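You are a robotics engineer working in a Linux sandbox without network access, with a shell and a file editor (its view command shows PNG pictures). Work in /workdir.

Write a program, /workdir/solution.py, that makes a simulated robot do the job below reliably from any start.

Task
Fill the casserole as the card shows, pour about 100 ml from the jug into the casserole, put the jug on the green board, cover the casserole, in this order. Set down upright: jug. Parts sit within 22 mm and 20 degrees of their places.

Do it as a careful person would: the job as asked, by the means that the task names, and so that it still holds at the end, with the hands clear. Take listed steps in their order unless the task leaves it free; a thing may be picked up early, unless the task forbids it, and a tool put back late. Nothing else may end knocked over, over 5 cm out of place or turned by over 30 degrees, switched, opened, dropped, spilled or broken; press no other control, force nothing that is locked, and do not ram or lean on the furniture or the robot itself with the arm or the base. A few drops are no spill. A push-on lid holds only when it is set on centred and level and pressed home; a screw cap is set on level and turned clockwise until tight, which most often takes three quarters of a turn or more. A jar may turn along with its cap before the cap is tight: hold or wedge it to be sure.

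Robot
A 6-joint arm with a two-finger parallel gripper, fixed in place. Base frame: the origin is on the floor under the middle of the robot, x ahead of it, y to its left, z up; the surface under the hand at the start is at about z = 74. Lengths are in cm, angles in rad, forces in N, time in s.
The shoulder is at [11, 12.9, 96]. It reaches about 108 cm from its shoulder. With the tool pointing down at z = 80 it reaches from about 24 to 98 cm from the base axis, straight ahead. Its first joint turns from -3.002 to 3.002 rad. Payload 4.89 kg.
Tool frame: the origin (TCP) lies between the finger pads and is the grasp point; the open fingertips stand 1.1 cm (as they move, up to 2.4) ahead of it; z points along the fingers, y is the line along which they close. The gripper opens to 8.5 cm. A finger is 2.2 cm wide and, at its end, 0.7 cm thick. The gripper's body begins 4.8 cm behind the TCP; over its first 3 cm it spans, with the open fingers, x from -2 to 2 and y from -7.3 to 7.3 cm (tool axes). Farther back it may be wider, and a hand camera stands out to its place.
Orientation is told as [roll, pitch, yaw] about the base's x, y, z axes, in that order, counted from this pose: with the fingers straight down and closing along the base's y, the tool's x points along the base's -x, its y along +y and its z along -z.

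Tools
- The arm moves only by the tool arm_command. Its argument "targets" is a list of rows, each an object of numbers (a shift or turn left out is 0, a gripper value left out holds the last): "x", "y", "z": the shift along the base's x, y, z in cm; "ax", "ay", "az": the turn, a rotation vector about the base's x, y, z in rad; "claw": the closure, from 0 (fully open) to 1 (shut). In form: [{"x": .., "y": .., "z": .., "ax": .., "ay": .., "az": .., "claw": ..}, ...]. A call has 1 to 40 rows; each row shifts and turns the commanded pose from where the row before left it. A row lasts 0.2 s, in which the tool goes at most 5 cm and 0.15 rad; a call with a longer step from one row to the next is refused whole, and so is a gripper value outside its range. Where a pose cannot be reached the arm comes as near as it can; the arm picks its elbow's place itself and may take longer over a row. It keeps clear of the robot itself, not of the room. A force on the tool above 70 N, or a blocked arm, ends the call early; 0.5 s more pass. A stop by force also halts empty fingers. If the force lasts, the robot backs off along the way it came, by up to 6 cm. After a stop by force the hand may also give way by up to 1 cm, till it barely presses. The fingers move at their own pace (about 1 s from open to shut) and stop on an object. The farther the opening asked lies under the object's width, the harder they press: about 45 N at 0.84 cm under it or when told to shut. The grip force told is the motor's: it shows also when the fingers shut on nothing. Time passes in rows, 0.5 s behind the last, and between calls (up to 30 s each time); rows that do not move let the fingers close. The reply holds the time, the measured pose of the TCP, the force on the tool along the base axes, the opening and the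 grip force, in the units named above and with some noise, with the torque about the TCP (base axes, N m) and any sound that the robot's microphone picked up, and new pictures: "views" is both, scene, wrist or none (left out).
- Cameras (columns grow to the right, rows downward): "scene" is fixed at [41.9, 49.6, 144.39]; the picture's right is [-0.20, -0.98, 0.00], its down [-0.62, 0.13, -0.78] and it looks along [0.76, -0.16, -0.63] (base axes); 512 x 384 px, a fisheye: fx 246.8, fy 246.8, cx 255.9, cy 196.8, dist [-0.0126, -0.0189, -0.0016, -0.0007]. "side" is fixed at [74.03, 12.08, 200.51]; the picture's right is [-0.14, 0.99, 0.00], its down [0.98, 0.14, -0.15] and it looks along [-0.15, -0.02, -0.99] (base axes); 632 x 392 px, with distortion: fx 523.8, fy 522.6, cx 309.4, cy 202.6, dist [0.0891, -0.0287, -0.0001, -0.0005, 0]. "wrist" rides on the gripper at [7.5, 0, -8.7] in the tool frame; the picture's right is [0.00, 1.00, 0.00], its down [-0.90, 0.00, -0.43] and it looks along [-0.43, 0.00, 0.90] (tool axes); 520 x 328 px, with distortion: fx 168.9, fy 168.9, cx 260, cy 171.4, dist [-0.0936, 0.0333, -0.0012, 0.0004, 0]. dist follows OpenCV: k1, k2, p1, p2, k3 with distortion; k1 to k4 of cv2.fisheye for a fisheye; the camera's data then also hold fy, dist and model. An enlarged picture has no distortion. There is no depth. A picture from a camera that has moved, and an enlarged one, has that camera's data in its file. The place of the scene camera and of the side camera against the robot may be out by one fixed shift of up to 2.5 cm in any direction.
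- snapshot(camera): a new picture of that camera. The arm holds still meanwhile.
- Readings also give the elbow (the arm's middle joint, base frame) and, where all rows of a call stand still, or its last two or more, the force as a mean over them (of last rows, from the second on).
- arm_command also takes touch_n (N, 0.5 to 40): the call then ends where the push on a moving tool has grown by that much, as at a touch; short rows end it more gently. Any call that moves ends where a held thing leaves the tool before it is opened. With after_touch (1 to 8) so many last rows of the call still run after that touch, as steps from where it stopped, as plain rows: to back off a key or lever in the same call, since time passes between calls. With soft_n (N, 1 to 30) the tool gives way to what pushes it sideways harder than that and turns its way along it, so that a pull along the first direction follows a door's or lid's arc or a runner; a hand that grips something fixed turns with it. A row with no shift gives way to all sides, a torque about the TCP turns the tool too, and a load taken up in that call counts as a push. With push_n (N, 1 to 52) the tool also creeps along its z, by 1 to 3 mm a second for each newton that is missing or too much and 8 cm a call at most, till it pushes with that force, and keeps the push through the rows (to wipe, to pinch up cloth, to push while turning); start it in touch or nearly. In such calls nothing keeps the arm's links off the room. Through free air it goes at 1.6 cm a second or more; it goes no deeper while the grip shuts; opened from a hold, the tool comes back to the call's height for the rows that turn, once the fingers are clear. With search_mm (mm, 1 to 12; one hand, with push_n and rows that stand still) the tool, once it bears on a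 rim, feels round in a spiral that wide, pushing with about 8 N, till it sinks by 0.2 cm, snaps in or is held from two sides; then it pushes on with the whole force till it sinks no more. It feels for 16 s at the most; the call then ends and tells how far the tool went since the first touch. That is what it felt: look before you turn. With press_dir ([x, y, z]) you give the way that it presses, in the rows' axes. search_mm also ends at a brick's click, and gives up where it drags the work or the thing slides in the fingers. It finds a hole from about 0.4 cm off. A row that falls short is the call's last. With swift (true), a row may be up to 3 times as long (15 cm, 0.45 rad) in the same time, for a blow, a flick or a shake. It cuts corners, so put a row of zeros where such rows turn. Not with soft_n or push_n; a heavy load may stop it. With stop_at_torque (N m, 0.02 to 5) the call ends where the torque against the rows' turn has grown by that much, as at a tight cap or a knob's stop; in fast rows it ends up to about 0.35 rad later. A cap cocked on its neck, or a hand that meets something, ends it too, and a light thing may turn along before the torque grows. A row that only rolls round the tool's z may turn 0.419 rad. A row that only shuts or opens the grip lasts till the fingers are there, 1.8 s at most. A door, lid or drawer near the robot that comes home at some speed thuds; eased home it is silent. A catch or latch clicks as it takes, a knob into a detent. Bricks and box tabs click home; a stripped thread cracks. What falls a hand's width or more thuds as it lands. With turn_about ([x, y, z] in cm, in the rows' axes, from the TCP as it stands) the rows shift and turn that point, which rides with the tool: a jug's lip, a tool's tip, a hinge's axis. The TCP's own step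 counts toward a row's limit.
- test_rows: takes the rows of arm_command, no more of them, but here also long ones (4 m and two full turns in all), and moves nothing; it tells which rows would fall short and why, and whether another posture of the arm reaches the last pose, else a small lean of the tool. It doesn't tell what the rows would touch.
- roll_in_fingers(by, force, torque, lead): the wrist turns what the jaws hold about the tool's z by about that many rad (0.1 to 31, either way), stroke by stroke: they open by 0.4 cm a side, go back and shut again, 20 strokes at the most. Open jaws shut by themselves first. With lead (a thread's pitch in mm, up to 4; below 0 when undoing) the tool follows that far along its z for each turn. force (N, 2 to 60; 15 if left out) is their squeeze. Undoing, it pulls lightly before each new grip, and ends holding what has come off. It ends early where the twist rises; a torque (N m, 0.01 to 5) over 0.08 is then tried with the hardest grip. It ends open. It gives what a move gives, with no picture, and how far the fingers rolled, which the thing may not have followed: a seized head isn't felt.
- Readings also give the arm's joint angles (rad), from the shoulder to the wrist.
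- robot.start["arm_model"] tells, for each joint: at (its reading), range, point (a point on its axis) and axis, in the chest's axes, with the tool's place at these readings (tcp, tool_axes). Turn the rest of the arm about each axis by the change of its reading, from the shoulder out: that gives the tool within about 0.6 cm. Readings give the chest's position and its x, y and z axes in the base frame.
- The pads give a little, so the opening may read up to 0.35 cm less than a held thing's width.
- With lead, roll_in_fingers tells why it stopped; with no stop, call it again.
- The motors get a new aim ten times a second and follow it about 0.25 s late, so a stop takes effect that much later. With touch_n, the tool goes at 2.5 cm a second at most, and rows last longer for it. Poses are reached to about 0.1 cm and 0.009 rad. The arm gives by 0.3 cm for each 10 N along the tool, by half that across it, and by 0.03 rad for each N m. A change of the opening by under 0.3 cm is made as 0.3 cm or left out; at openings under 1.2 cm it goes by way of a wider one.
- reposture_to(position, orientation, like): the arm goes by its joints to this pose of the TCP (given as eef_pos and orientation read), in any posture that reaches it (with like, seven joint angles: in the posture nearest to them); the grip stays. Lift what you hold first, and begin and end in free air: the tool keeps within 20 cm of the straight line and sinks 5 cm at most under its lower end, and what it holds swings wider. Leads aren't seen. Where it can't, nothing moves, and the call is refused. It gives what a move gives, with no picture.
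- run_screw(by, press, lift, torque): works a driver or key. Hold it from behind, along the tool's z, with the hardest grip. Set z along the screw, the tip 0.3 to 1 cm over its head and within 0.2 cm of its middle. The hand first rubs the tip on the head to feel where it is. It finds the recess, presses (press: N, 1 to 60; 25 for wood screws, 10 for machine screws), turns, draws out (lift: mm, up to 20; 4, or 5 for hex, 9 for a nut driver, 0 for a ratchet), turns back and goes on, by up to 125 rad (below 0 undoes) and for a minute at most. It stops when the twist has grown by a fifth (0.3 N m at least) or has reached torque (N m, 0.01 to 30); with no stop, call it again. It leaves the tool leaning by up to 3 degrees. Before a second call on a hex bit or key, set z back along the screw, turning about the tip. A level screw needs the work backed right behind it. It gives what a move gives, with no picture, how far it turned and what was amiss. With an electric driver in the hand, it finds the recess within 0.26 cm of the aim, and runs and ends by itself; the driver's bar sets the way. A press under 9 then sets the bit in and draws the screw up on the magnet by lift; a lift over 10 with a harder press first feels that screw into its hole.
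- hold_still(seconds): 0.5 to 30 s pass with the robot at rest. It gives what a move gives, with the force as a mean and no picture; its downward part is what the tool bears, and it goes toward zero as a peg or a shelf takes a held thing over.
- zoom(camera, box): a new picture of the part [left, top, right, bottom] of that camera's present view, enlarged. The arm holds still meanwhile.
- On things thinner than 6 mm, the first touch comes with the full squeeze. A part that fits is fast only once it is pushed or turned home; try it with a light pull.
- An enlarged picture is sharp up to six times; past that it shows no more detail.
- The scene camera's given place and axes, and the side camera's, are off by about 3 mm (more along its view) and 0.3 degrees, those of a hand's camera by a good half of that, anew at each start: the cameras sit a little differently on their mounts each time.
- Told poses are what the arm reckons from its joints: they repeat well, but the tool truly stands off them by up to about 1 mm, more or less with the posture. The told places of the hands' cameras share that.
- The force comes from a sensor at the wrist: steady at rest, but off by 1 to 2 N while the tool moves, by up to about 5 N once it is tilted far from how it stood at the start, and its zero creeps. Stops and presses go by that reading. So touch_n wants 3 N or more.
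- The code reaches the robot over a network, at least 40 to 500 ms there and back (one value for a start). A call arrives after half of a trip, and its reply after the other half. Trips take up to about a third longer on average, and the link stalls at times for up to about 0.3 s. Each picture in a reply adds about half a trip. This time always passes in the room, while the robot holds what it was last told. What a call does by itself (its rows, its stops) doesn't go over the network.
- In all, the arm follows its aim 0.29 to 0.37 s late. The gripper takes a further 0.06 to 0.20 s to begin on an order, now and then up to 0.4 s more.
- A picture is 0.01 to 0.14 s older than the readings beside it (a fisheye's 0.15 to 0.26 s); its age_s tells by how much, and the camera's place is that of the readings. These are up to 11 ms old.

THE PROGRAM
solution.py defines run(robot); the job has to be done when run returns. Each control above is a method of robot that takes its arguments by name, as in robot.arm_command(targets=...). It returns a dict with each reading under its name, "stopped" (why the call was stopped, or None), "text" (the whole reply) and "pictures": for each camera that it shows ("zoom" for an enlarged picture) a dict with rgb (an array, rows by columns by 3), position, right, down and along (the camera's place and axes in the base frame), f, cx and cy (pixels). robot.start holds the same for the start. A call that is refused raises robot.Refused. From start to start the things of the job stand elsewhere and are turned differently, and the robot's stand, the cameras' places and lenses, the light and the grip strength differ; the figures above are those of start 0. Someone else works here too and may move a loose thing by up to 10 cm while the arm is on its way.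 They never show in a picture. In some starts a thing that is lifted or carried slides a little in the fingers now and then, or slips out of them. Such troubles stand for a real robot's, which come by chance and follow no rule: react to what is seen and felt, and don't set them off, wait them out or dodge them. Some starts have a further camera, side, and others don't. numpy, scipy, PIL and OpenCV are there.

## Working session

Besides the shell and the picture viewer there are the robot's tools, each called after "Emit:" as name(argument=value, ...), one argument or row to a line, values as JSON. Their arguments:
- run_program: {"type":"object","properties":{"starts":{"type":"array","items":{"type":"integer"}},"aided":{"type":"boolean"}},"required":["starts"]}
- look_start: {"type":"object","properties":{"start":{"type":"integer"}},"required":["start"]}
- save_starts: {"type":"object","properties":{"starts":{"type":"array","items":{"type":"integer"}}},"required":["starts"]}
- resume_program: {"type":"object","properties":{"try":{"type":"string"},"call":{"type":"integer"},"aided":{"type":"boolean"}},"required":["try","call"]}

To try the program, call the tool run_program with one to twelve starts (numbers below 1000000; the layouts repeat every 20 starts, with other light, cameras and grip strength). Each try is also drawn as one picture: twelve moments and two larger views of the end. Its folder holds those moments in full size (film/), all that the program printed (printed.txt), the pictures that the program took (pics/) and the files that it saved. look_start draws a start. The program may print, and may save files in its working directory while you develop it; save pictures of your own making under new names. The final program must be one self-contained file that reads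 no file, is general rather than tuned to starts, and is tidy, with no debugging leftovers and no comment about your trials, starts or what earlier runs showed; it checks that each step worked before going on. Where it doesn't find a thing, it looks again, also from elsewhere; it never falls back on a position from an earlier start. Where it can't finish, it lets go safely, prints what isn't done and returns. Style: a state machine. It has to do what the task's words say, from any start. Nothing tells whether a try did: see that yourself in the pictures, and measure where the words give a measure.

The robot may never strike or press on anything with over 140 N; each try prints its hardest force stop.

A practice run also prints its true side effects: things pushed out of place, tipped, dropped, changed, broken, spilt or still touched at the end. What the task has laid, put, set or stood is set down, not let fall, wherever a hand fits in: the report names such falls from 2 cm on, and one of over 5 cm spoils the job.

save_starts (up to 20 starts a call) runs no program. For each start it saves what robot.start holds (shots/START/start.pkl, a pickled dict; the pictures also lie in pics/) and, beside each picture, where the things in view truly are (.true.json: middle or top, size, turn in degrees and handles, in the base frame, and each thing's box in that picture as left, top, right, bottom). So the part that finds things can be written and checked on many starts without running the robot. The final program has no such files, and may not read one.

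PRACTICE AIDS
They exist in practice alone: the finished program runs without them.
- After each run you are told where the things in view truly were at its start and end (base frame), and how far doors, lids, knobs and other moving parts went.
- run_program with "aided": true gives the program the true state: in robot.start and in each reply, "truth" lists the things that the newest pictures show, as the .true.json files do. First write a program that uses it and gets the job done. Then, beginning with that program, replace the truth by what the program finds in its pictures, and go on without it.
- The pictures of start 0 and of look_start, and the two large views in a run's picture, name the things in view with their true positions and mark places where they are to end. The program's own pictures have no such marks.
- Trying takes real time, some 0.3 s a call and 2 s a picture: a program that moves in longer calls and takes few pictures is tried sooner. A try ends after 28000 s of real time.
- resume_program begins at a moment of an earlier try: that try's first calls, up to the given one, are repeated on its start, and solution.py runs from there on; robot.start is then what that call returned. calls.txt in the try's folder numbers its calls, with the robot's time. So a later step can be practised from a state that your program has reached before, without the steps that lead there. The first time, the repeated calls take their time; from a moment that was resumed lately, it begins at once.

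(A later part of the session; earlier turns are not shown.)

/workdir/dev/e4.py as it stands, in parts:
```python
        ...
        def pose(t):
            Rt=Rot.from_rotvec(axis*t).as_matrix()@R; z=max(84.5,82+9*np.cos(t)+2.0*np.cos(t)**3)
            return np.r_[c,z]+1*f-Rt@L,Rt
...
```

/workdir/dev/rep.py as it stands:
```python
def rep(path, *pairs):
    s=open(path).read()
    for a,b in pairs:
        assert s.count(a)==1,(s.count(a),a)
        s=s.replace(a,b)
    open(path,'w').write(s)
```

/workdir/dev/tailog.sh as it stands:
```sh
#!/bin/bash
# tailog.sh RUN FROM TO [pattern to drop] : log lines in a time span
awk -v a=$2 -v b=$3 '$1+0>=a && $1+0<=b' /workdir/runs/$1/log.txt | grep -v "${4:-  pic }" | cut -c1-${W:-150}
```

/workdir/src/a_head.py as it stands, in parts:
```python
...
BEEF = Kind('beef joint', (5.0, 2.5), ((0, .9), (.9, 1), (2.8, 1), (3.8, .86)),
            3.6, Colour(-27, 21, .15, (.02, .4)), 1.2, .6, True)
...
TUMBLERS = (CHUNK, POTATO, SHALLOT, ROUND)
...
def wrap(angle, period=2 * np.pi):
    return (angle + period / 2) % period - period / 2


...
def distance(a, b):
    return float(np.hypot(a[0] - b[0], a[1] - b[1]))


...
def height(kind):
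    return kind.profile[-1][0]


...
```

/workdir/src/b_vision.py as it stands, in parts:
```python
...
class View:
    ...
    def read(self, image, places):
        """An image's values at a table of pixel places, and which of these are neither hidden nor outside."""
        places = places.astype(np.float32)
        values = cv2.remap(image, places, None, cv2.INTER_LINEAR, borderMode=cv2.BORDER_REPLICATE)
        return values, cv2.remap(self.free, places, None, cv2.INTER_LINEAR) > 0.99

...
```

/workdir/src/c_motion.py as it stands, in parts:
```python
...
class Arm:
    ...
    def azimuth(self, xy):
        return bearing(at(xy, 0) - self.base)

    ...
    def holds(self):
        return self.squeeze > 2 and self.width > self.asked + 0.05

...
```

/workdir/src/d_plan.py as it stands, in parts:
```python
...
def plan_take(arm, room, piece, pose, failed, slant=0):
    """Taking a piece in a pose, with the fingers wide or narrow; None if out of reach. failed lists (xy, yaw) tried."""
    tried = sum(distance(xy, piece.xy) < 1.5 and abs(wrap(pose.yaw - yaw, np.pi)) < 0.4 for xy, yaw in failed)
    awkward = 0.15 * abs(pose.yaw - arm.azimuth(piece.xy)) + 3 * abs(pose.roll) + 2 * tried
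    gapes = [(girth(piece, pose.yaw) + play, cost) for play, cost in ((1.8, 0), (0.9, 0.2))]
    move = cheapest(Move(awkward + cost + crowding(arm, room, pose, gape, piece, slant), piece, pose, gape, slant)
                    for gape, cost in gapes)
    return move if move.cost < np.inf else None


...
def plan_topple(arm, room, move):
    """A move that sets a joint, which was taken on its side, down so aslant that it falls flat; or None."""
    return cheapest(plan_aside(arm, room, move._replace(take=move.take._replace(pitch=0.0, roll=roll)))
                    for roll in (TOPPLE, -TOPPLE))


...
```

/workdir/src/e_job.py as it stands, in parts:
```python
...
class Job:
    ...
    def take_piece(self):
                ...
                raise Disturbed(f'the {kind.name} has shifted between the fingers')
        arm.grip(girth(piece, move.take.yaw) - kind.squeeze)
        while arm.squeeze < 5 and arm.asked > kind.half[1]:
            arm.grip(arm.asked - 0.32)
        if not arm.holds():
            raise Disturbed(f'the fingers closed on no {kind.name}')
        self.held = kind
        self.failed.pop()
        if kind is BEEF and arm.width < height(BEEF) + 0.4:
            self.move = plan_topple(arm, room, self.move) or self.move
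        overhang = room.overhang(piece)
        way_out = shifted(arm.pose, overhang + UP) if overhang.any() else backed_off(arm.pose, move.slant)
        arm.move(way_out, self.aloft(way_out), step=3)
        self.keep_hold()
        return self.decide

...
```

```bash
cd /workdir && cp -r src /tmp/src_ctx5a && python - <<'EOF'
exec(open('dev/rep.py').read())
rep('src/d_plan.py',
("""    tried = sum(distance(xy, piece.xy) < 1.5 and abs(wrap(pose.yaw - yaw, np.pi)) < 0.4 for xy, yaw in failed)
    awkward = 0.15 * abs(pose.yaw - arm.azimuth(piece.xy)) + 3 * abs(pose.roll) + 2 * tried
""",
"""    askew = abs(wrap(pose.yaw - piece.yaw, np.pi)) * (piece.kind not in TUMBLERS)
    if askew > 0.5:
        return None
    tried = sum(distance(xy, piece.xy) < 1.5 and abs(wrap(pose.yaw - yaw, np.pi)) < 0.4 for xy, yaw in failed)
    awkward = 0.15 * abs(pose.yaw - arm.azimuth(piece.xy)) + 3 * abs(pose.roll) + 2 * askew + 2 * tried
"""),
("""A move that sets a joint, which was taken on its side, down so aslant that it falls flat; or None.""",
 """A move that sets a long piece, which was taken on its side, down so aslant that it falls flat; or None."""))
rep('src/c_motion.py',
("return self.squeeze > 2 and self.width > self.asked + 0.05", "return self.squeeze > 8 or self.squeeze > 2 and self.width > self.asked + 0.05"))
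rep('src/e_job.py',
("if kind is BEEF and arm.width < height(BEEF) + 0.4:", "if kind not in TUMBLERS and arm.width < height(kind) + 0.4:"))
EOF
./mk.sh; awk 'length>125{print FILENAME": "FNR": "length}' src/*.py; grep -h "w[0-9.]*/1.35" runs/0[34]*/log.txt | grep -o "w[0-9.]*/1.35 [0-9.]*N" | sed 's/\/1.35//' | awk '{print $1}' | sort | uniq -c
```

```text
2008 solution.py
      1 w1.31
      7 w1.32
      4 w1.33
      1 w1.35
      3 w1.36
      2 w1.37
      2 w1.40
     10 w1.63
      3 w1.67
     19 w1.68
      4 w1.69
     10 w1.71
     15 w1.72
     23 w1.73
     13 w1.75
     21 w1.76
      5 w1.77
     18 w1.78
     18 w1.79
     46 w1.80
     10 w1.81
     31 w1.84
      6 w1.85
```

Emit:
run_program(
  starts=[80,81,82,83,84,85,86,87,88,89],
  aided=true,
)

```text
start 80: the program ran to its end; ended at 797 s after 383 calls; force stops 0; side effects: none; picture: runs/043_start80/film.png
truly, at the start (base frame, cm): casserole middle [69.1, 12.6, 78.3], turned -93.0 degrees; seared beef joint middle [66.6, -20.4, 76.7], turned 19.0 degrees; seared beef joint middle [79.1, -16.9, 76.7], turned 13.0 degrees; carrot chunk middle [70.8, -46.9, 76.2], turned 73.0 degrees; carrot chunk middle [76.9, -45.2, 76.2], turned 19.0 degrees; carrot chunk middle [83.1, -43.5, 76.2], turned 159.0 degrees; carrot chunk middle [89.2, -41.8, 76.2], turned 68.0 degrees; carrot chunk middle [69.1, -40.9, 76.2], turned 61.0 degrees; potato half middle [67.4, -34.8, 76.0], turned 107.0 degrees; potato half middle [73.5, -33.1, 76.0], turned -163.0 degrees; potato half middle [79.7, -31.4, 76.0], turned 131.0 degrees; potato half middle [85.9, -29.6, 76.0], turned 52.0 degrees; potato half middle [87.6, -35.7, 76.0], turned 122.0 degrees; peeled shallot middle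 [75.2, -39.1, 76.4], turned 22.0 degrees; peeled shallot middle [81.4, -37.4, 76.4], turned 103.0 degrees; carrot round middle [65.6, -28.3, 75.4], turned 129.0 degrees
truly, at the end (base frame, cm): casserole middle [69.1, 12.6, 78.3], turned -93.0 degrees; seared beef joint middle [65.9, 12.7, 76.4], turned 86.0 degrees; seared beef joint middle [72.6, 12.3, 76.4], turned 86.0 degrees; carrot chunk middle [65.0, 20.7, 75.9], turned 45.0 degrees; carrot chunk middle [69.6, 21.6, 75.9], turned -41.0 degrees; carrot chunk middle [77.0, 16.6, 75.9], turned -144.0 degrees; carrot chunk middle [74.0, 19.9, 75.9], turned 150.0 degrees; carrot chunk middle [61.6, 17.5, 75.9], turned 62.0 degrees; potato half middle [61.1, 8.4, 75.8], turned -152.0 degrees; potato half middle [64.2, 4.9, 75.8], turned -125.0 degrees; potato half middle [68.9, 3.7, 75.8], turned 84.0 degrees; potato half middle [73.4, 4.7, 75.8], turned -58.0 degrees; potato half middle [76.6, 7.8, 75.8], turned 140.0 degrees; peeled shallot middle [60.1, 13.0, 76.2], turned 48.0 degrees; peeled shallot middle [77.9, 12.1, 76.2], turned 127.0 degrees; carrot round middle [66.1, 15.0, 78.9], turned 145.0 degrees
76 again: the arm was stopped (stopped in row 6: the held thing left the tool; the commanded pose is now the measured one)
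161 again: the fingers closed on no carrot chunk
430 again: the arm was stopped (stopped in row 6: the held thing left the tool; the commanded pose is now the measured one)
647 again: the arm was stopped (stopped in row 7: the held thing left the tool; the commanded pose is now the measured one)
Done: filled, 116 ml poured, the jug on the board, the lid on.

start 81: the program ran to its end; ended at 612 s after 304 calls; force stops 0; side effects: none; picture: runs/043_start81/film.png
truly, at the start (base frame, cm): casserole middle [62.4, 13.7, 78.3], turned -81.0 degrees; seared beef joint middle [41.8, -12.7, 76.7], turned -8.0 degrees; seared beef joint middle [54.5, -15.4, 76.7], turned -14.0 degrees; carrot chunk middle [33.4, -38.3, 76.2], turned 45.0 degrees; carrot chunk middle [39.7, -39.6, 76.2], turned -8.0 degrees; carrot chunk middle [45.9, -40.8, 76.2], turned 132.0 degrees; carrot chunk middle [52.2, -42.1, 76.2], turned 41.0 degrees; carrot chunk middle [34.7, -32.1, 76.2], turned 34.0 degrees; potato half middle [35.9, -25.9, 76.0], turned 80.0 degrees; potato half middle [42.2, -27.2, 76.0], turned 170.0 degrees; potato half middle [48.5, -28.5, 76.0], turned 104.0 degrees; potato half middle [54.7, -29.8, 76.0], turned 24.0 degrees; potato half middle [53.5, -36.0, 76.0], turned 95.0 degrees; peeled shallot middle [40.9, -33.4, 76.4], turned -5.0 degrees; peeled shallot middle [47.2, -34.7, 76.4], turned 76.0 degrees; carrot round middle [37.3, -19.4, 75.4], turned 102.0 degrees
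truly, at the end (base frame, cm): casserole middle [62.4, 13.7, 78.3], turned -81.0 degrees; seared beef joint middle [59.0, 13.3, 76.4], turned -82.0 degrees; seared beef joint middle [65.6, 14.4, 76.4], turned -82.0 degrees; carrot chunk middle [56.6, 20.7, 75.9], turned 50.0 degrees; carrot chunk middle [61.0, 22.5, 75.9], turned -40.0 degrees; carrot chunk middle [65.4, 21.9, 75.9], turned -113.0 degrees; carrot chunk middle [69.2, 19.4, 75.9], turned 120.0 degrees; carrot chunk middle [54.0, 17.0, 75.9], turned 61.0 degrees; potato half middle [55.5, 8.0, 75.8], turned -149.0 degrees; potato half middle [59.3, 5.2, 75.8], turned -111.0 degrees; potato half middle [64.1, 4.9, 75.8], turned 104.0 degrees; potato half middle [68.1, 7.0, 75.8], turned -48.0 degrees; potato half middle [70.7, 10.6, 75.8], turned 162.0 degrees; peeled shallot middle [53.4, 12.3, 76.2], turned 52.0 degrees; peeled shallot middle [71.1, 15.2, 76.2], turned 125.0 degrees; carrot round middle [58.9, 15.5, 78.9], turned 107.0 degrees
Done: filled, 100 ml poured, the jug on the board, the lid on.

start 82: the program ran to its end; ended at 641 s after 306 calls; force stops 0; side effects: none; picture: runs/043_start82/film.png
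truly, at the start (base frame, cm): casserole middle [66.0, -45.1, 78.3], turned -134.0 degrees; seared beef joint middle [23.8, -88.5, 76.7], turned 110.0 degrees; seared beef joint middle [20.1, -76.0, 76.7], turned 104.0 degrees; carrot chunk middle [50.3, -83.9, 76.2], turned 163.0 degrees; carrot chunk middle [48.5, -77.7, 76.2], turned 110.0 degrees; carrot chunk middle [46.7, -71.6, 76.2], turned -110.0 degrees; carrot chunk middle [44.8, -65.5, 76.2], turned 159.0 degrees; carrot chunk middle [44.2, -85.7, 76.2], turned 152.0 degrees; potato half middle [38.2, -87.4, 76.0], turned -162.0 degrees; potato half middle [36.4, -81.3, 76.0], turned -72.0 degrees; potato half middle [34.6, -75.2, 76.0], turned -138.0 degrees; potato half middle [32.8, -69.0, 76.0], turned 142.0 degrees; potato half middle [38.8, -67.2, 76.0], turned -147.0 degrees; peeled shallot middle [42.4, -79.5, 76.4], turned 113.0 degrees; peeled shallot middle [40.6, -73.4, 76.4], turned -166.0 degrees; carrot round middle [31.8, -89.3, 75.4], turned -140.0 degrees
truly, at the end (base frame, cm): casserole middle [66.0, -45.1, 78.3], turned -134.0 degrees; seared beef joint middle [68.8, -47.3, 76.4], turned 45.0 degrees; seared beef joint middle [63.7, -42.9, 76.4], turned 47.0 degrees; carrot chunk middle [68.2, -36.7, 75.9], turned -89.0 degrees; carrot chunk middle [74.4, -47.2, 75.9], turned 157.0 degrees; carrot chunk middle [72.3, -38.6, 75.9], turned 176.0 degrees; carrot chunk middle [63.6, -36.4, 75.9], turned 144.0 degrees; carrot chunk middle [74.8, -42.7, 75.9], turned 53.0 degrees; potato half middle [64.0, -53.8, 75.8], turned -100.0 degrees; potato half middle [68.5, -53.6, 75.8], turned -73.0 degrees; potato half middle [59.9, -51.6, 75.8], turned -130.0 degrees; potato half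 middle [57.3, -47.8, 75.8], turned -165.0 degrees; potato half middle [57.6, -43.2, 75.8], turned -16.0 degrees; peeled shallot middle [72.3, -51.2, 76.2], turned 134.0 degrees; peeled shallot middle [59.5, -38.9, 76.2], turned -146.0 degrees; carrot round middle [66.7, -48.9, 78.9], turned -115.0 degrees
2 again: the arm did not get there
Done: filled, 100 ml poured, the jug on the board, the lid on.

start 83: the program ran to its end; ended at 759 s after 383 calls; force stops 0; side effects: none; picture: runs/043_start83/film.png
truly, at the start (base frame, cm): casserole middle [68.6, 18.2, 78.3], turned -92.0 degrees; seared beef joint middle [40.9, -22.4, 76.7], turned 82.0 degrees; seared beef joint middle [43.3, -9.6, 76.7], turned 77.0 degrees; carrot chunk middle [66.6, -30.4, 76.2], turned 136.0 degrees; carrot chunk middle [67.8, -24.1, 76.2], turned 83.0 degrees; carrot chunk middle [68.9, -17.8, 76.2], turned -137.0 degrees; carrot chunk middle [70.1, -11.5, 76.2], turned 132.0 degrees; carrot chunk middle [60.4, -29.2, 76.2], turned 125.0 degrees; potato half middle [54.2, -28.0, 76.0], turned 171.0 degrees; potato half middle [55.4, -21.7, 76.0], turned -99.0 degrees; potato half middle [56.6, -15.4, 76.0], turned -165.0 degrees; potato half middle [57.7, -9.2, 76.0], turned 115.0 degrees; potato half middle [63.9, -10.3, 76.0], turned -174.0 degrees; peeled shallot middle [61.6, -22.9, 76.4], turned 86.0 degrees; peeled shallot middle [62.8, -16.6, 76.4], turned 167.0 degrees; carrot round middle [47.6, -26.8, 75.4], turned -167.0 degrees
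truly, at the end (base frame, cm): casserole middle [68.6, 18.2, 78.3], turned -92.0 degrees; seared beef joint middle [71.9, 18.2, 76.4], turned 88.0 degrees; seared beef joint middle [65.2, 18.2, 76.4], turned 88.0 degrees; carrot chunk middle [73.2, 25.7, 75.9], turned -138.0 degrees; carrot chunk middle [68.7, 27.1, 75.9], turned -167.0 degrees; carrot chunk middle [64.2, 26.0, 75.9], turned 175.0 degrees; carrot chunk middle [76.3, 22.5, 75.9], turned 173.0 degrees; carrot chunk middle [60.9, 22.9, 75.9], turned 122.0 degrees; potato half middle [72.9, 10.4, 75.8], turned 119.0 degrees; potato half middle [64.0, 10.5, 75.8], turned -118.0 degrees; potato half middle [68.4, 9.1, 75.8], turned -92.0 degrees; potato half middle [60.7, 13.9, 75.8], turned -155.0 degrees; potato half middle [76.1, 13.5, 75.8], turned 148.0 degrees; peeled shallot middle [59.5, 18.4, 76.2], turned 15.0 degrees; peeled shallot middle [77.2, 17.9, 76.2], turned -160.0 degrees; carrot round middle [71.5, 15.9, 78.9], turned -152.0 degrees
273 again: the fingers closed on no potato half
412 again: the arm was stopped (stopped in row 4: the held thing left the tool; the commanded pose is now the measured one)
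Done: filled, 101 ml poured, the jug on the board, the lid on.

start 84: the program ran to its end; ended at 782 s after 320 calls; force stops 0; side effects: none; picture: runs/043_start84/film.png
truly, at the start (base frame, cm): casserole middle [63.5, -53.6, 78.3], turned -138.0 degrees; seared beef joint middle [13.4, -63.2, 76.7], turned 44.0 degrees; seared beef joint middle [23.3, -54.8, 76.7], turned 38.0 degrees; carrot chunk middle [28.4, -85.6, 76.2], turned 97.0 degrees; carrot chunk middle [33.2, -81.4, 76.2], turned 44.0 degrees; carrot chunk middle [38.1, -77.3, 76.2], turned -176.0 degrees; carrot chunk middle [43.0, -73.2, 76.2], turned 93.0 degrees; carrot chunk middle [24.3, -80.8, 76.2], turned 86.0 degrees; potato half middle [20.2, -76.0, 76.0], turned 132.0 degrees; potato half middle [25.1, -71.8, 76.0], turned -138.0 degrees; potato half middle [29.9, -67.7, 76.0], turned 156.0 degrees; potato half middle [34.8, -63.6, 76.0], turned 76.0 degrees; potato half middle [38.9, -68.4, 76.0], turned 147.0 degrees; peeled shallot middle [29.2, -76.6, 76.4], turned 47.0 degrees; peeled shallot middle [34.0, -72.5, 76.4], turned 128.0 degrees; carrot round middle [15.9, -70.9, 75.4], turned 154.0 degrees
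truly, at the end (base frame, cm): casserole middle [63.5, -53.6, 78.3], turned -138.0 degrees; seared beef joint middle [66.0, -55.9, 76.4], turned 41.0 degrees; seared beef joint middle [61.3, -51.2, 76.4], turned 43.0 degrees; carrot chunk middle [72.1, -56.3, 75.9], turned 155.0 degrees; carrot chunk middle [72.4, -51.8, 75.9], turned 128.0 degrees; carrot chunk middle [70.2, -47.6, 75.9], turned 114.0 degrees; carrot chunk middle [61.7, -44.8, 75.9], turned 79.0 degrees; carrot chunk middle [66.3, -45.1, 75.9], turned 56.0 degrees; potato half middle [61.1, -62.2, 75.8], turned 70.0 degrees; potato half middle [55.0, -55.7, 75.8], turned -163.0 degrees; potato half middle [57.1, -59.9, 75.8], turned -141.0 degrees; potato half middle [55.0, -50.9, 75.8], turned -15.0 degrees; potato half middle [65.5, -62.3, 75.8], turned 100.0 degrees; peeled shallot middle [69.6, -60.2, 76.2], turned 73.0 degrees; peeled shallot middle [57.5, -46.9, 76.2], turned 149.0 degrees; carrot round middle [64.1, -57.4, 78.9], turned -177.0 degrees
425 again: the arm was stopped (stopped in row 6: the held thing left the tool; the commanded pose is now the measured one)
Done: filled, 102 ml poured, the jug on the board, the lid on.

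start 85: the program ran to its end; ended at 749 s after 324 calls; force stops 0; side effects: none; picture: runs/043_start85/film.png
truly, at the start (base frame, cm): casserole middle [67.1, 8.9, 78.3], turned -93.0 degrees; seared beef joint middle [90.8, -41.6, 76.7], turned -162.0 degrees; seared beef joint middle [78.2, -45.0, 76.7], turned -167.0 degrees; carrot chunk middle [86.9, -15.0, 76.2], turned -108.0 degrees; carrot chunk middle [80.7, -16.7, 76.2], turned -161.0 degrees; carrot chunk middle [74.5, -18.4, 76.2], turned -22.0 degrees; carrot chunk middle [68.3, -20.0, 76.2], turned -112.0 degrees; carrot chunk middle [88.5, -21.1, 76.2], turned -120.0 degrees; potato half middle [90.1, -27.2, 76.0], turned -74.0 degrees; potato half middle [84.0, -28.9, 76.0], turned 17.0 degrees; potato half middle [77.8, -30.5, 76.0], turned -49.0 degrees; potato half middle [71.6, -32.2, 76.0], turned -129.0 degrees; potato half middle [70.0, -26.1, 76.0], turned -58.0 degrees; peeled shallot middle [82.3, -22.8, 76.4], turned -158.0 degrees; peeled shallot middle [76.1, -24.4, 76.4], turned -78.0 degrees; carrot round middle [91.9, -33.7, 75.4], turned -52.0 degrees
truly, at the end (base frame, cm): casserole middle [67.1, 8.9, 78.3], turned -93.0 degrees; seared beef joint middle [63.8, 8.9, 76.4], turned -92.0 degrees; seared beef joint middle [70.3, 8.6, 76.4], turned -92.0 degrees; carrot chunk middle [71.8, 16.2, 75.9], turned -70.0 degrees; carrot chunk middle [67.5, 17.5, 75.9], turned -61.0 degrees; carrot chunk middle [63.0, 16.8, 75.9], turned -70.0 degrees; carrot chunk middle [59.5, 13.7, 75.9], turned -127.0 degrees; carrot chunk middle [75.0, 12.9, 75.9], turned -77.0 degrees; potato half middle [74.5, 4.0, 75.8], turned -32.0 degrees; potato half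 middle [71.3, 0.9, 75.8], turned -60.0 degrees; potato half middle [66.9, -0.1, 75.8], turned -93.0 degrees; potato half middle [62.4, 1.2, 75.8], turned -120.0 degrees; potato half middle [59.1, 4.6, 75.8], turned 24.0 degrees; peeled shallot middle [75.8, 8.4, 76.2], turned -144.0 degrees; peeled shallot middle [58.0, 9.2, 76.2], turned -61.0 degrees; carrot round middle [70.0, 6.4, 78.9], turned -49.0 degrees
502 again: the fingers closed on no carrot round
Done: filled, 102 ml poured, the jug on the board, the lid on.

start 86: the program ran to its end; ended at 669 s after 320 calls; force stops 0; side effects: none; picture: runs/043_start86/film.png
truly, at the start (base frame, cm): casserole middle [70.2, 15.5, 78.3], turned -89.0 degrees; seared beef joint middle [60.3, -38.6, 76.7], turned 175.0 degrees; seared beef joint middle [47.4, -36.9, 76.7], turned 170.0 degrees; carrot chunk middle [66.9, -12.6, 76.2], turned -131.0 degrees; carrot chunk middle [60.6, -11.7, 76.2], turned 176.0 degrees; carrot chunk middle [54.3, -10.9, 76.2], turned -45.0 degrees; carrot chunk middle [47.9, -10.0, 76.2], turned -135.0 degrees; carrot chunk middle [66.1, -18.8, 76.2], turned -142.0 degrees; potato half middle [65.2, -25.1, 76.0], turned -97.0 degrees; potato half middle [58.9, -24.2, 76.0], turned -6.0 degrees; potato half middle [52.5, -23.3, 76.0], turned -72.0 degrees; potato half middle [46.2, -22.5, 76.0], turned -152.0 degrees; potato half middle [47.1, -16.2, 76.0], turned -81.0 degrees; peeled shallot middle [59.7, -18.0, 76.4], turned 179.0 degrees; peeled shallot middle [53.4, -17.1, 76.4], turned -101.0 degrees; carrot round middle [64.3, -31.7, 75.4], turned -74.0 degrees
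truly, at the end (base frame, cm): casserole middle [70.2, 15.5, 78.3], turned -89.0 degrees; seared beef joint middle [73.5, 15.2, 76.4], turned -90.0 degrees; seared beef joint middle [66.8, 15.5, 76.4], turned -90.0 degrees; carrot chunk middle [77.8, 20.0, 75.9], turned -89.0 degrees; carrot chunk middle [70.1, 24.2, 75.9], turned -81.0 degrees; carrot chunk middle [65.5, 23.2, 75.9], turned -91.0 degrees; carrot chunk middle [62.3, 19.8, 75.9], turned -151.0 degrees; carrot chunk middle [74.5, 23.1, 75.9], turned -63.0 degrees; potato half middle [78.0, 11.1, 75.8], turned -25.0 degrees; potato half middle [75.0, 7.9, 75.8], turned -57.0 degrees; potato half middle [70.5, 6.6, 75.8], turned -85.0 degrees; potato half middle [66.1, 7.5, 75.8], turned -128.0 degrees; potato half middle [62.5, 10.8, 75.8], turned 32.0 degrees; peeled shallot middle [79.0, 15.5, 76.2], turned -162.0 degrees; peeled shallot middle [61.2, 15.2, 76.2], turned -79.0 degrees; carrot round middle [73.4, 13.3, 78.9], turned -49.0 degrees
Done: filled, 104 ml poured, the jug on the board, the lid on.

start 87: the program ran to its end; ended at 932 s after 430 calls; force stops 0; side effects: spilled 10 ml or g; something was spilt; picture: runs/043_start87/film.png
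truly, at the start (base frame, cm): casserole middle [69.7, 15.0, 78.3], turned -88.0 degrees; seared beef joint middle [52.6, -20.9, 76.7], turned 25.0 degrees; seared beef joint middle [64.7, -16.0, 76.7], turned 20.0 degrees; carrot chunk middle [59.7, -46.8, 76.2], turned 79.0 degrees; carrot chunk middle [65.7, -44.4, 76.2], turned 26.0 degrees; carrot chunk middle [71.6, -42.0, 76.2], turned 165.0 degrees; carrot chunk middle [77.5, -39.6, 76.2], turned 75.0 degrees; carrot chunk middle [57.4, -41.0, 76.2], turned 67.0 degrees; potato half middle [55.0, -35.1, 76.0], turned 113.0 degrees; potato half middle [61.0, -32.7, 76.0], turned -156.0 degrees; potato half middle [66.9, -30.3, 76.0], turned 138.0 degrees; potato half middle [72.8, -27.9, 76.0], turned 58.0 degrees; potato half middle [75.2, -33.8, 76.0], turned 129.0 degrees; peeled shallot middle [63.3, -38.6, 76.4], turned 29.0 degrees; peeled shallot middle [69.3, -36.2, 76.4], turned 109.0 degrees; carrot round middle [52.5, -28.9, 75.4], turned 135.0 degrees
truly, at the end (base frame, cm): casserole middle [69.7, 15.0, 78.3], turned -88.0 degrees; seared beef joint middle [66.2, 15.7, 76.4], turned 88.0 degrees; seared beef joint middle [73.1, 15.2, 76.4], turned 92.0 degrees; carrot chunk middle [64.9, 22.6, 75.9], turned 64.0 degrees; carrot chunk middle [69.3, 23.9, 75.9], turned -26.0 degrees; carrot chunk middle [73.8, 22.7, 75.9], turned -100.0 degrees; carrot chunk middle [77.2, 19.8, 75.9], turned 137.0 degrees; carrot chunk middle [61.7, 19.1, 75.9], turned 79.0 degrees; potato half middle [61.6, 10.7, 75.8], turned -148.0 degrees; potato half middle [65.5, 7.0, 75.8], turned -114.0 degrees; potato half middle [70.7, 6.1, 75.8], turned 87.0 degrees; potato half middle [74.7, 7.5, 75.8], turned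 -51.0 degrees; potato half middle [77.6, 10.8, 75.8], turned 150.0 degrees; peeled shallot middle [60.7, 14.5, 76.2], turned 72.0 degrees; peeled shallot middle [78.5, 15.3, 76.2], turned 141.0 degrees; carrot round middle [66.4, 17.2, 78.9], turned -179.0 degrees
52 again: the arm was stopped (stopped in row 5: the held thing left the tool; the commanded pose is now the measured one)
236 again: the arm was stopped (stopped in row 6: the held thing left the tool; the commanded pose is now the measured one)
562 again: the arm was stopped (stopped in row 13: the held thing left the tool; the commanded pose is now the measured one)
803 again: the arm was stopped (stopped in row 9: the held thing left the tool; the commanded pose is now the measured one)
Done: filled, 102 ml poured, the jug on the board, the lid on.

start 88: the program ran to its end; ended at 624 s after 304 calls; force stops 0; side effects: cs bay broken; picture: runs/043_start88/film.png
truly, at the start (base frame, cm): casserole middle [62.4, -50.6, 78.3], turned -137.0 degrees; seared beef joint middle [21.1, -53.9, 76.7], turned -15.0 degrees; seared beef joint middle [33.5, -57.9, 76.7], turned -20.0 degrees; carrot chunk middle [10.0, -78.4, 76.2], turned 39.0 degrees; carrot chunk middle [16.1, -80.4, 76.2], turned -14.0 degrees; carrot chunk middle [22.2, -82.3, 76.2], turned 125.0 degrees; carrot chunk middle [28.3, -84.3, 76.2], turned 35.0 degrees; carrot chunk middle [11.9, -72.4, 76.2], turned 28.0 degrees; potato half middle [13.8, -66.4, 76.0], turned 73.0 degrees; potato half middle [19.9, -68.4, 76.0], turned 164.0 degrees; potato half middle [26.0, -70.3, 76.0], turned 98.0 degrees; potato half middle [32.1, -72.3, 76.0], turned 18.0 degrees; potato half middle [30.2, -78.3, 76.0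], turned 89.0 degrees; peeled shallot middle [18.0, -74.4, 76.4], turned -11.0 degrees; peeled shallot middle [24.1, -76.3, 76.4], turned 69.0 degrees; carrot round middle [15.9, -60.0, 75.4], turned 96.0 degrees
truly, at the end (base frame, cm): casserole middle [62.4, -50.6, 78.3], turned -137.0 degrees; seared beef joint middle [59.9, -48.3, 76.4], turned 43.0 degrees; seared beef joint middle [64.5, -53.1, 76.4], turned 43.0 degrees; carrot chunk middle [65.0, -42.0, 75.9], turned 19.0 degrees; carrot chunk middle [69.0, -44.4, 75.9], turned -69.0 degrees; carrot chunk middle [70.9, -48.8, 75.9], turned -145.0 degrees; carrot chunk middle [70.8, -53.1, 75.9], turned 94.0 degrees; carrot chunk middle [60.3, -41.8, 75.9], turned 43.0 degrees; potato half middle [53.5, -52.8, 75.8], turned -175.0 degrees; potato half middle [53.7, -48.0, 75.8], turned 156.0 degrees; potato half middle [59.9, -59.0, 75.8], turned 70.0 degrees; potato half middle [55.9, -57.0, 75.8], turned 44.0 degrees; potato half middle [64.3, -59.2, 75.8], turned 102.0 degrees; peeled shallot middle [56.1, -43.9, 76.2], turned 23.0 degrees; peeled shallot middle [68.3, -57.0, 76.2], turned 95.0 degrees; carrot round middle [61.7, -46.7, 78.9], turned 123.0 degrees
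Done: filled, 97 ml poured, the jug on the board, the lid on.

start 89: the program ran to its end; ended at 674 s after 322 calls; force stops 0; side effects: none; picture: runs/043_start89/film.png
truly, at the start (base frame, cm): casserole middle [61.6, -42.9, 78.3], turned -138.0 degrees; seared beef joint middle [33.2, -48.3, 76.7], turned -44.0 degrees; seared beef joint middle [42.1, -57.8, 76.7], turned -49.0 degrees; carrot chunk middle [11.5, -64.1, 76.2], turned 10.0 degrees; carrot chunk middle [15.9, -68.8, 76.2], turned -44.0 degrees; carrot chunk middle [20.2, -73.5, 76.2], turned 96.0 degrees; carrot chunk middle [24.6, -78.2, 76.2], turned 6.0 degrees; carrot chunk middle [16.2, -59.9, 76.2], turned -2.0 degrees; potato half middle [20.8, -55.6, 76.0], turned 44.0 degrees; potato half middle [25.1, -60.3, 76.0], turned 134.0 degrees; potato half middle [29.5, -65.0, 76.0], turned 69.0 degrees; potato half middle [33.8, -69.7, 76.0], turned -11.0 degrees; potato half middle [29.2, -73.9, 76.0], turned 59.0 degrees; peeled shallot middle [20.5, -64.6, 76.4], turned -41.0 degrees; peeled shallot middle [24.9, -69.2, 76.4], turned 40.0 degrees; carrot round middle [25.7, -51.0, 75.4], turned 66.0 degrees
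truly, at the end (base frame, cm): casserole middle [61.6, -42.9, 78.3], turned -138.0 degrees; seared beef joint middle [59.4, -40.5, 76.4], turned 42.0 degrees; seared beef joint middle [63.8, -45.5, 76.4], turned 43.0 degrees; carrot chunk middle [64.4, -34.4, 75.9], turned -13.0 degrees; carrot chunk middle [68.3, -37.0, 75.9], turned -100.0 degrees; carrot chunk middle [70.3, -41.1, 75.9], turned -173.0 degrees; carrot chunk middle [69.9, -45.5, 75.9], turned 64.0 degrees; carrot chunk middle [59.7, -34.2, 75.9], turned 1.0 degrees; potato half middle [53.0, -40.2, 75.8], turned 162.0 degrees; potato half middle [52.7, -45.1, 75.8], turned -167.0 degrees; potato half middle [55.2, -49.1, 75.8], turned 40.0 degrees; potato half middle [59.0, -51.4, 75.8], turned -105.0 degrees; potato half middle [63.5, -51.7, 75.8], turned 101.0 degrees; peeled shallot middle [55.5, -36.3, 76.2], turned -10.0 degrees; peeled shallot middle [67.5, -49.5, 76.2], turned 67.0 degrees; carrot round middle [61.2, -39.0, 78.9], turned 81.0 degrees
288 again: the fingers closed on no potato half
Done: filled, 100 ml poured, the jug on the board, the lid on.
```

```bash
cd /workdir; python dev/an.py 043; grep -n "STATE take_piece" runs/043_start88/log.txt | tail -1; awk '/STATE take_piece/{n=NR} {a[NR]=$0} END{for(i=n;i<n+30;i++) print substr(a[i],1,140)}' runs/043_start88/log.txt
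```

```text
== 043_start80 end t  796.9 
     75.9 ! the arm was stopped (stopped in row 6: the held thing left | take_piece  [ 66.72 -20.43  87.96] y20 p0 r-0 w4.41/4.40 0.0N [-0.8  0.9  0.
    161.1 ! the fingers closed on no carrot chunk | take_piece  [ 89.14 -41.86  77.76] y-27 p8 r-0 w1.25/1.24 0.1N [-0.4  0.2  0
    429.7 ! the arm was stopped (stopped in row 6: the held thing left | take_piece  [ 67.44 -34.92  88.15] y-71 p-0 r-0 w2.77/2.75 0.0N [-0.6  0.7 -
    647.1 ! the arm was stopped (stopped in row 7: the held thing left | take_jug  [50.78 29.72 89.28] y-97 p45 r-0 w4.33/4.30 0.0N [-0.6 -0.7  0.8
   worst piece: off 0.3 cm, turn 7, tilt 0
== 043_start81 end t  611.4 
   worst piece: off 0.3 cm, turn 8, tilt 0
== 043_start82 end t  640.7 
      2.3 ! the arm did not get there | find_casserole  [ -2.31 -55.95 117.37] y-55 p6 r0 w8.51/8.51 0.0N [0.4 0.5 0.2] 
   worst piece: off 0.4 cm, turn 4, tilt 0
== 043_start83 end t  759.3 
   tilted: pic 53 t416 peeled shallot [58.0, -40.0, 75.4] tilt 113 yaw 138.0
   tilted: pic 64 t492 peeled shallot [69.2, -11.2, 76.2] tilt 113 yaw 139.0
    273.1 ! the fingers closed on no potato half | take_piece  [ 54.32 -28.13  77.46] y-7 p-0 r0 w1.44/1.47 0.1N [-0.3 -0.1  0.
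    411.6 ! the arm was stopped (stopped in row 4: the held thing left | place_piece  [67.31 -8.29 87.98] y-15 p0 r-0 w2.63/2.63 0.0N [ 0.  -0.3  0.4]
   worst piece: off 0.3 cm, turn 4, tilt 0
== 043_start84 end t  781.4 
    424.7 ! the arm was stopped (stopped in row 6: the held thing left | take_piece  [ 34.88 -63.64  88.03] y-100 p0 r-0 w2.76/2.75 0.0N [-0.8 -0.1  
   worst piece: off 0.4 cm, turn 5, tilt 0
== 043_start85 end t  748.1 
    501.6 ! the fingers closed on no carrot round | take_piece  [ 91.84 -33.81  77.49] y-22 p5 r0 w1.63/1.64 0.0N [-0.1 -0.6  0.
   worst piece: off 0.3 cm, turn 3, tilt 0
== 043_start86 end t  669.2 
   worst piece: off 0.4 cm, turn 9, tilt 0
== 043_start87 end t  931.5 
   tilted: pic 11 t58 seared beef joint [62.1, -2.2, 75.9] tilt 180 yaw 30.0
   tilted: pic 17 t97 seared beef joint [73.0, 15.2, 76.4] tilt 180 yaw 92.0
   tilted: pic 67 t568 carrot round [67.4, 8.1, 76.2] tilt 135 yaw 162.0
   tilted: pic 71 t615 carrot round [66.2, 8.5, 75.1] tilt 180 yaw 178.0
   tilted: pic 76 t661 carrot round [55.9, -36.8, 75.4] tilt 180 yaw 178.0
   tilted: pic 86 t741 carrot round [66.4, 17.2, 78.9] tilt 180 yaw -179.0
     52.1 ! the arm was stopped (stopped in row 5: the held thing left | place_piece  [68.33 -2.51 87.97] y52 p-0 r-0 w4.45/4.40 0.1N [ 0.  -0.1  0.4]
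    235.9 ! the arm was stopped (stopped in row 6: the held thing left | take_piece  [ 59.79 -46.86  88.03] y-41 p-0 r-0 w2.44/2.52 0.1N [0.2 0.4 0.6
    561.9 ! the arm was stopped (stopped in row 13: the held thing lef | place_piece  [66.36 17.2  88.09] y-4 p-0 r-0 w3.20/3.24 0.1N [0.6 0.7 0.6] st
    803.1 ! the arm was stopped (stopped in row 9: the held thing left | take_jug  [49.71 34.4  90.36] y45 p45 r-0 w4.24/4.30 0.0N [-0.3  1.   0.2]
   worst piece: off 0.8 cm, turn 7, tilt 180
== 043_start88 end t  624.4 
   worst piece: off 0.3 cm, turn 8, tilt 0
== 043_start89 end t  674.2 
    288.0 ! the fingers closed on no potato half | take_piece  [ 33.96 -69.61  77.36] y-12 p-0 r0 w1.44/1.47 0.0N [-0.3 -0.5  0
   worst piece: off 0.4 cm, turn 3, tilt 0
397: 479.9 STATE take_piece
 479.9 STATE take_piece
 483.0   # [ 24.86 -63.05  88.08] y-112 p-0 r0 w3.47/3.50 0.0N [0.  0.  0.2] 
 483.0    pic 59 sight_piece
 483.0      find_pieces -> [herb bundle[ 24.96 -62.89] z74.86 y68 q0.70]
 484.3   # [ 25.   -62.91  88.09] y-113 p-0 r0 w3.47/3.50 0.2N [-0.4  0.1 -0.1] 
 489.4   # [ 24.99 -62.96  77.49] y-113 p-0 r0 w3.47/3.50 0.1N [-0.3 -0.1  0. ] 
 489.4    pic 60 sight_piece
 489.4      find_pieces -> [herb bundle[ 25.01 -62.88] z74.86 y68 q0.83]
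 492.2   # [ 24.98 -62.96  77.5 ] y-112 p-0 r0 w1.61/1.35 9.1N [-0.3 -0.3  0. ] 
 494.1   # [ 24.96 -62.93  88.05] y-112 p-0 r-0 w1.61/1.35 9.0N [ 0.1  0.4 -0.3] 
 494.1 STATE decide
 494.1 STATE place_piece
 497.0   # [ 58.73 -49.53  88.05] y-97 p-0 r-0 w1.61/1.35 8.8N [-0.1  0.2  0.1] 
 497.0    pic 61 casserole_in_place
 497.0      track_pot -> [ 62.29 -50.57] z74.06 y-137 q0.99
 500.0   # [ 58.78 -49.55  82.97] y-97 p-0 r0 w1.61/1.35 8.4N [0.2 0.  0.1] 
 502.5   # [ 58.74 -49.51  81.02] y-97 p1 r-0 w1.61/1.35 9.3N [-0.2 -0.4  0.7] stopped in row 9: the force on the tool changed by as much as
 503.8   # [ 58.74 -49.51  81.03] y-97 p1 r-0 w2.32/2.31 0.1N [-0.3  0.  -0.2] 
 505.5   # [ 58.73 -49.49  88.05] y-97 p0 r0 w2.32/2.31 0.0N [ 0.1 -0.3 -0.6] 
 505.5 STATE check_piece
 505.5    pic 62 check_piece
 505.5      find_pieces -> [herb bundle[ 58.65 -49.6 ] z78.39 y87 q0.89]
 505.5 STATE decide
 505.5 STATE inspect_filling
 509.4   # [ 62.37 -50.58  95.16] y-2 p-9 r0 w8.51/8.51 0.0N [-0.1  0.4 -0.4] 
 509.4    pic 63 look_into_casserole
 509.4      track_pot -> [ 62.29 -50.57] z74.06 y-137 q1.00
 509.4      find_pieces -> [carrot chunk[ 70.8  -53.25] z74.59 y0 q0.66]
 509.4      find_pieces -> [carrot chunk[ 70.96 -48.76] z74.59 y0 q0.65]
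 509.4      find_pieces -> [carrot round[ 69.52 -44.23] z74.59 y0 q0.64]
```

```bash
cd /workdir && W=130 dev/tailog.sh 043_start80 600 790 '  pic \|_pot\|find_board\|find_pieces\|_lid\|spot_' | head -90
```

```text
 600.5   # [ 74.99 -26.08  88.02] y-77 p-0 r0 w1.79/1.35 10.9N [-0.7  0.1 -0.7] 
 600.5 STATE decide
 600.5 STATE place_piece
 603.5   # [66.   10.75 88.15] y-53 p0 r0 w1.79/1.35 10.6N [-0.6  0.8 -0.2] 
 606.7   # [66.01 10.71 83.06] y-53 p-0 r0 w1.79/1.35 10.2N [-0.8  0.3  0.2] 
 609.2   # [65.97 10.79 81.04] y-53 p-0 r0 w1.83/1.35 11.1N [-0.8  0.5  1. ] stopped in row 10: the force on the tool changed by a
 610.6   # [65.96 10.8  81.05] y-53 p0 r0 w2.57/2.53 0.0N [-0.6  0.7  0.2] 
 612.4   # [65.98 10.78 88.17] y-53 p0 r0 w2.57/2.53 0.0N [-0.8  0.4 -0.3] 
 612.4 STATE check_piece
 612.4 STATE decide
 612.4 STATE inspect_filling
 616.8   # [69.21 12.69 95.27] y52 p-9 r0 w8.50/8.50 0.1N [-0.7  0.2 -0.8] 
 622.3   # [ 73.91 -30.01 106.91] y-24 p-3 r0 w8.50/8.50 0.1N [-0.9  0.7  0.4] 
 622.3 STATE decide
 622.3 STATE take_jug
 626.6   # [ 61.53  27.75 115.38] y27 p0 r-0 w8.50/8.50 0.1N [-0.4  0.4 -0.2] 
 626.6      fit_wine -> [50.46 30.23] z74.09 yNone q1.00
 626.6 STATE decide
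 626.6 STATE take_jug
 629.8   # [55.19 33.46 90.93] y34 p-12 r-0 w8.46/8.50 0.0N [-0.5  0.1  0.4] 
 629.8      fit_jug -> [50.84 29.76] z74.09 y83 q1.00
 629.8      fit_jug -> [50.84 29.76] z74.09 y83 q1.00
 635.1   # [51.58 36.   88.16] y-97 p45 r0 w8.50/8.50 0.1N [-0.8  0.1  1.2] 
 636.3   # [51.58 36.14 85.96] y-97 p45 r0 w8.46/8.50 0.1N [-0.2 -0.4  1. ] 
 636.3      fit_wine -> [50.78 29.6 ] z74.09 yNone q1.00
 636.3      wine_level -> [74.21, 118.73]
 638.4   # [51.36 34.   83.98] y-97 p45 r-0 w8.46/8.50 0.1N [-0.4 -0.2  0.8] 
 638.4      fit_wine -> [50.8 29.6] z74.09 yNone q1.00
 638.4      wine_level -> [74.21, 119.47]
 640.8   # [51.12 31.91 81.81] y-97 p45 r0 w8.46/8.50 0.0N [-0.6 -0.6  1.4] 
 640.8      fit_wine -> [50.78 29.6 ] z74.09 yNone q0.99
 640.8      wine_level -> [74.21, 119.47]
 643.1   # [50.81 29.76 79.7 ] y-97 p45 r0 w8.46/8.50 0.0N [-0.4 -0.1  1.5] 
 643.1      fit_wine -> [50.78 29.54] z74.09 yNone q0.99
 643.1      wine_level -> [74.21, 118.73]
 645.1   # [50.8  29.76 79.7 ] y-97 p45 r-0 w5.30/4.30 18.9N [-0.3 -0.2  1.4] 
 647.1   # [50.78 29.72 89.28] y-97 p45 r-0 w4.33/4.30 0.0N [-0.6 -0.7  0.8] stopped in row 7: the held thing left the tool; the c
 647.1 DISTURBED the arm was stopped (stopped in row 7: the held thing left the tool; the commanded pose is now the measured one)
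 647.1 STATE recover
 648.5   # [50.78 29.73 89.31] y-97 p45 r-0 w5.11/5.13 0.0N [-0.4 -0.4  0.5] 
 649.7   # [50.78 29.73 89.3 ] y-97 p45 r-0 w5.11/5.13 0.0N [-0.3 -0.8  0.7] 
 649.7 STATE decide
 649.7 STATE take_jug
 654.2   # [56.38 30.19 90.9 ] y5 p-12 r0 w8.50/8.50 0.1N [-1.2  0.1 -0.1] 
 654.2      fit_jug -> [50.72 28.97] z74.09 y82 q1.00
 654.2      fit_jug -> [50.7  28.97] z74.09 y81 q1.00
 658.8   # [51.73 35.33 88.05] y-99 p45 r0 w8.50/8.50 0.1N [-0.3 -0.9  0.9] 
 660.0   # [51.72 35.23 86.03] y-99 p45 r-0 w8.50/8.50 0.0N [-0.4 -0.7  1.2] 
 660.0      fit_wine -> [50.65 28.8 ] z74.09 yNone q1.00
 660.0      wine_level -> [74.21, 118.73]
 662.2   # [51.38 33.23 83.87] y-99 p45 r-0 w8.50/8.50 0.1N [-0.4 -0.2  1.2] 
 662.2      fit_wine -> [50.65 28.8 ] z74.09 yNone q1.00
 662.2      wine_level -> [74.21, 119.47]
 664.5   # [51.06 31.04 81.85] y-99 p45 r0 w8.50/8.50 0.0N [ 0.  -0.1  0.8] 
 664.5      fit_wine -> [50.65 28.74] z74.09 yNone q0.99
 664.5      wine_level -> [74.25, 118.73]
 666.9   # [50.66 28.95 79.72] y-99 p45 r0 w8.50/8.50 0.1N [-1.  -0.3  1.1] 
 666.9      fit_wine -> [50.61 28.71] z74.09 yNone q1.00
 666.9      wine_level -> [74.25, 117.98]
 668.9   # [50.63 28.94 79.73] y-99 p45 r0 w5.26/4.30 19.2N [-0.3 -0.2  1.1] 
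 671.4   # [50.75 28.98 90.35] y-99 p45 r-0 w5.30/4.30 19.5N [-0.2 -0.8 -2.1] 
 671.4 STATE decide
 671.4 STATE gauge_wine
 675.7   # [ 69.83  24.44 101.59] y-94 p45 r-0 w5.30/4.30 19.8N [-0.3 -0.1 -1.7] 
 675.7      wine_level -> [95.66, 115.76]
 675.7 STATE pour
 680.2   # [69.16 10.76 87.27] y-93 p45 r0 w5.30/4.30 19.4N [-0.7 -0.4 -1.8] 
 689.0   # [69.17 12.   86.45] y-93 p-17 r-0 w5.30/4.30 19.8N [-1.5  0.1 -3.1] 
 694.6   # [69.15 11.49 85.87] y-93 p-36 r-0 w5.30/4.30 19.7N [-1.9  0.4 -3.2] 
 699.8   # [69.16 10.78 87.23] y-93 p45 r-0 w5.30/4.30 19.1N [-0.6 -0.5 -0.4] 
 699.8 STATE gauge_wine
 704.2   # [ 69.75  22.49 101.58] y-93 p45 r-0 w5.30/4.30 19.1N [-0.6 -0.8 -0.9] 
 704.2      wine_level -> [95.60, 31.91]
 704.2 STATE gauge_wine
 706.9   # [ 69.63  20.54 101.58] y-93 p45 r0 w5.30/4.30 19.4N [-0.4  0.2 -0.2] 
 706.9      wine_level -> [95.59, 31.91]
 706.9 STATE gauge_wine
 709.3   # [ 69.5   18.49 101.61] y-93 p45 r-0 w5.30/4.30 19.1N [ 0.   0.  -0.6] 
 709.3      wine_level -> [95.65, 31.91]
 709.3 STATE pour
 713.8   # [69.17 10.73 87.24] y-93 p45 r-0 w5.30/4.30 19.6N [-0.4 -0.4 -0.4] 
 722.6   # [69.23 11.26 86.11] y-93 p-41 r-0 w5.30/4.30 19.5N [-2.3 -0.1 -2.7] 
 725.8   # [69.25 10.89 86.43] y-93 p-47 r-0 w5.30/4.30 19.4N [-1.7 -0.5 -3.7] 
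 731.6   # [69.07 10.82 87.27] y-93 p45 r0 w5.30/4.30 19.2N [-0.6 -0.5 -0.2] 
 731.6 STATE gauge_wine
 736.1   # [ 69.83  24.41 101.57] y-93 p45 r-0 w5.30/4.30 19.4N [-0.3 -0.8 -0.4] 
 736.1      wine_level -> [95.68, 2.23]
 736.1 STATE gauge_wine
 738.5   # [ 69.8   22.52 101.58] y-93 p45 r0 w5.30/4.30 18.9N [-0.5  0.2 -0.4] 
 738.5      wine_level -> [95.64, 2.23]
```

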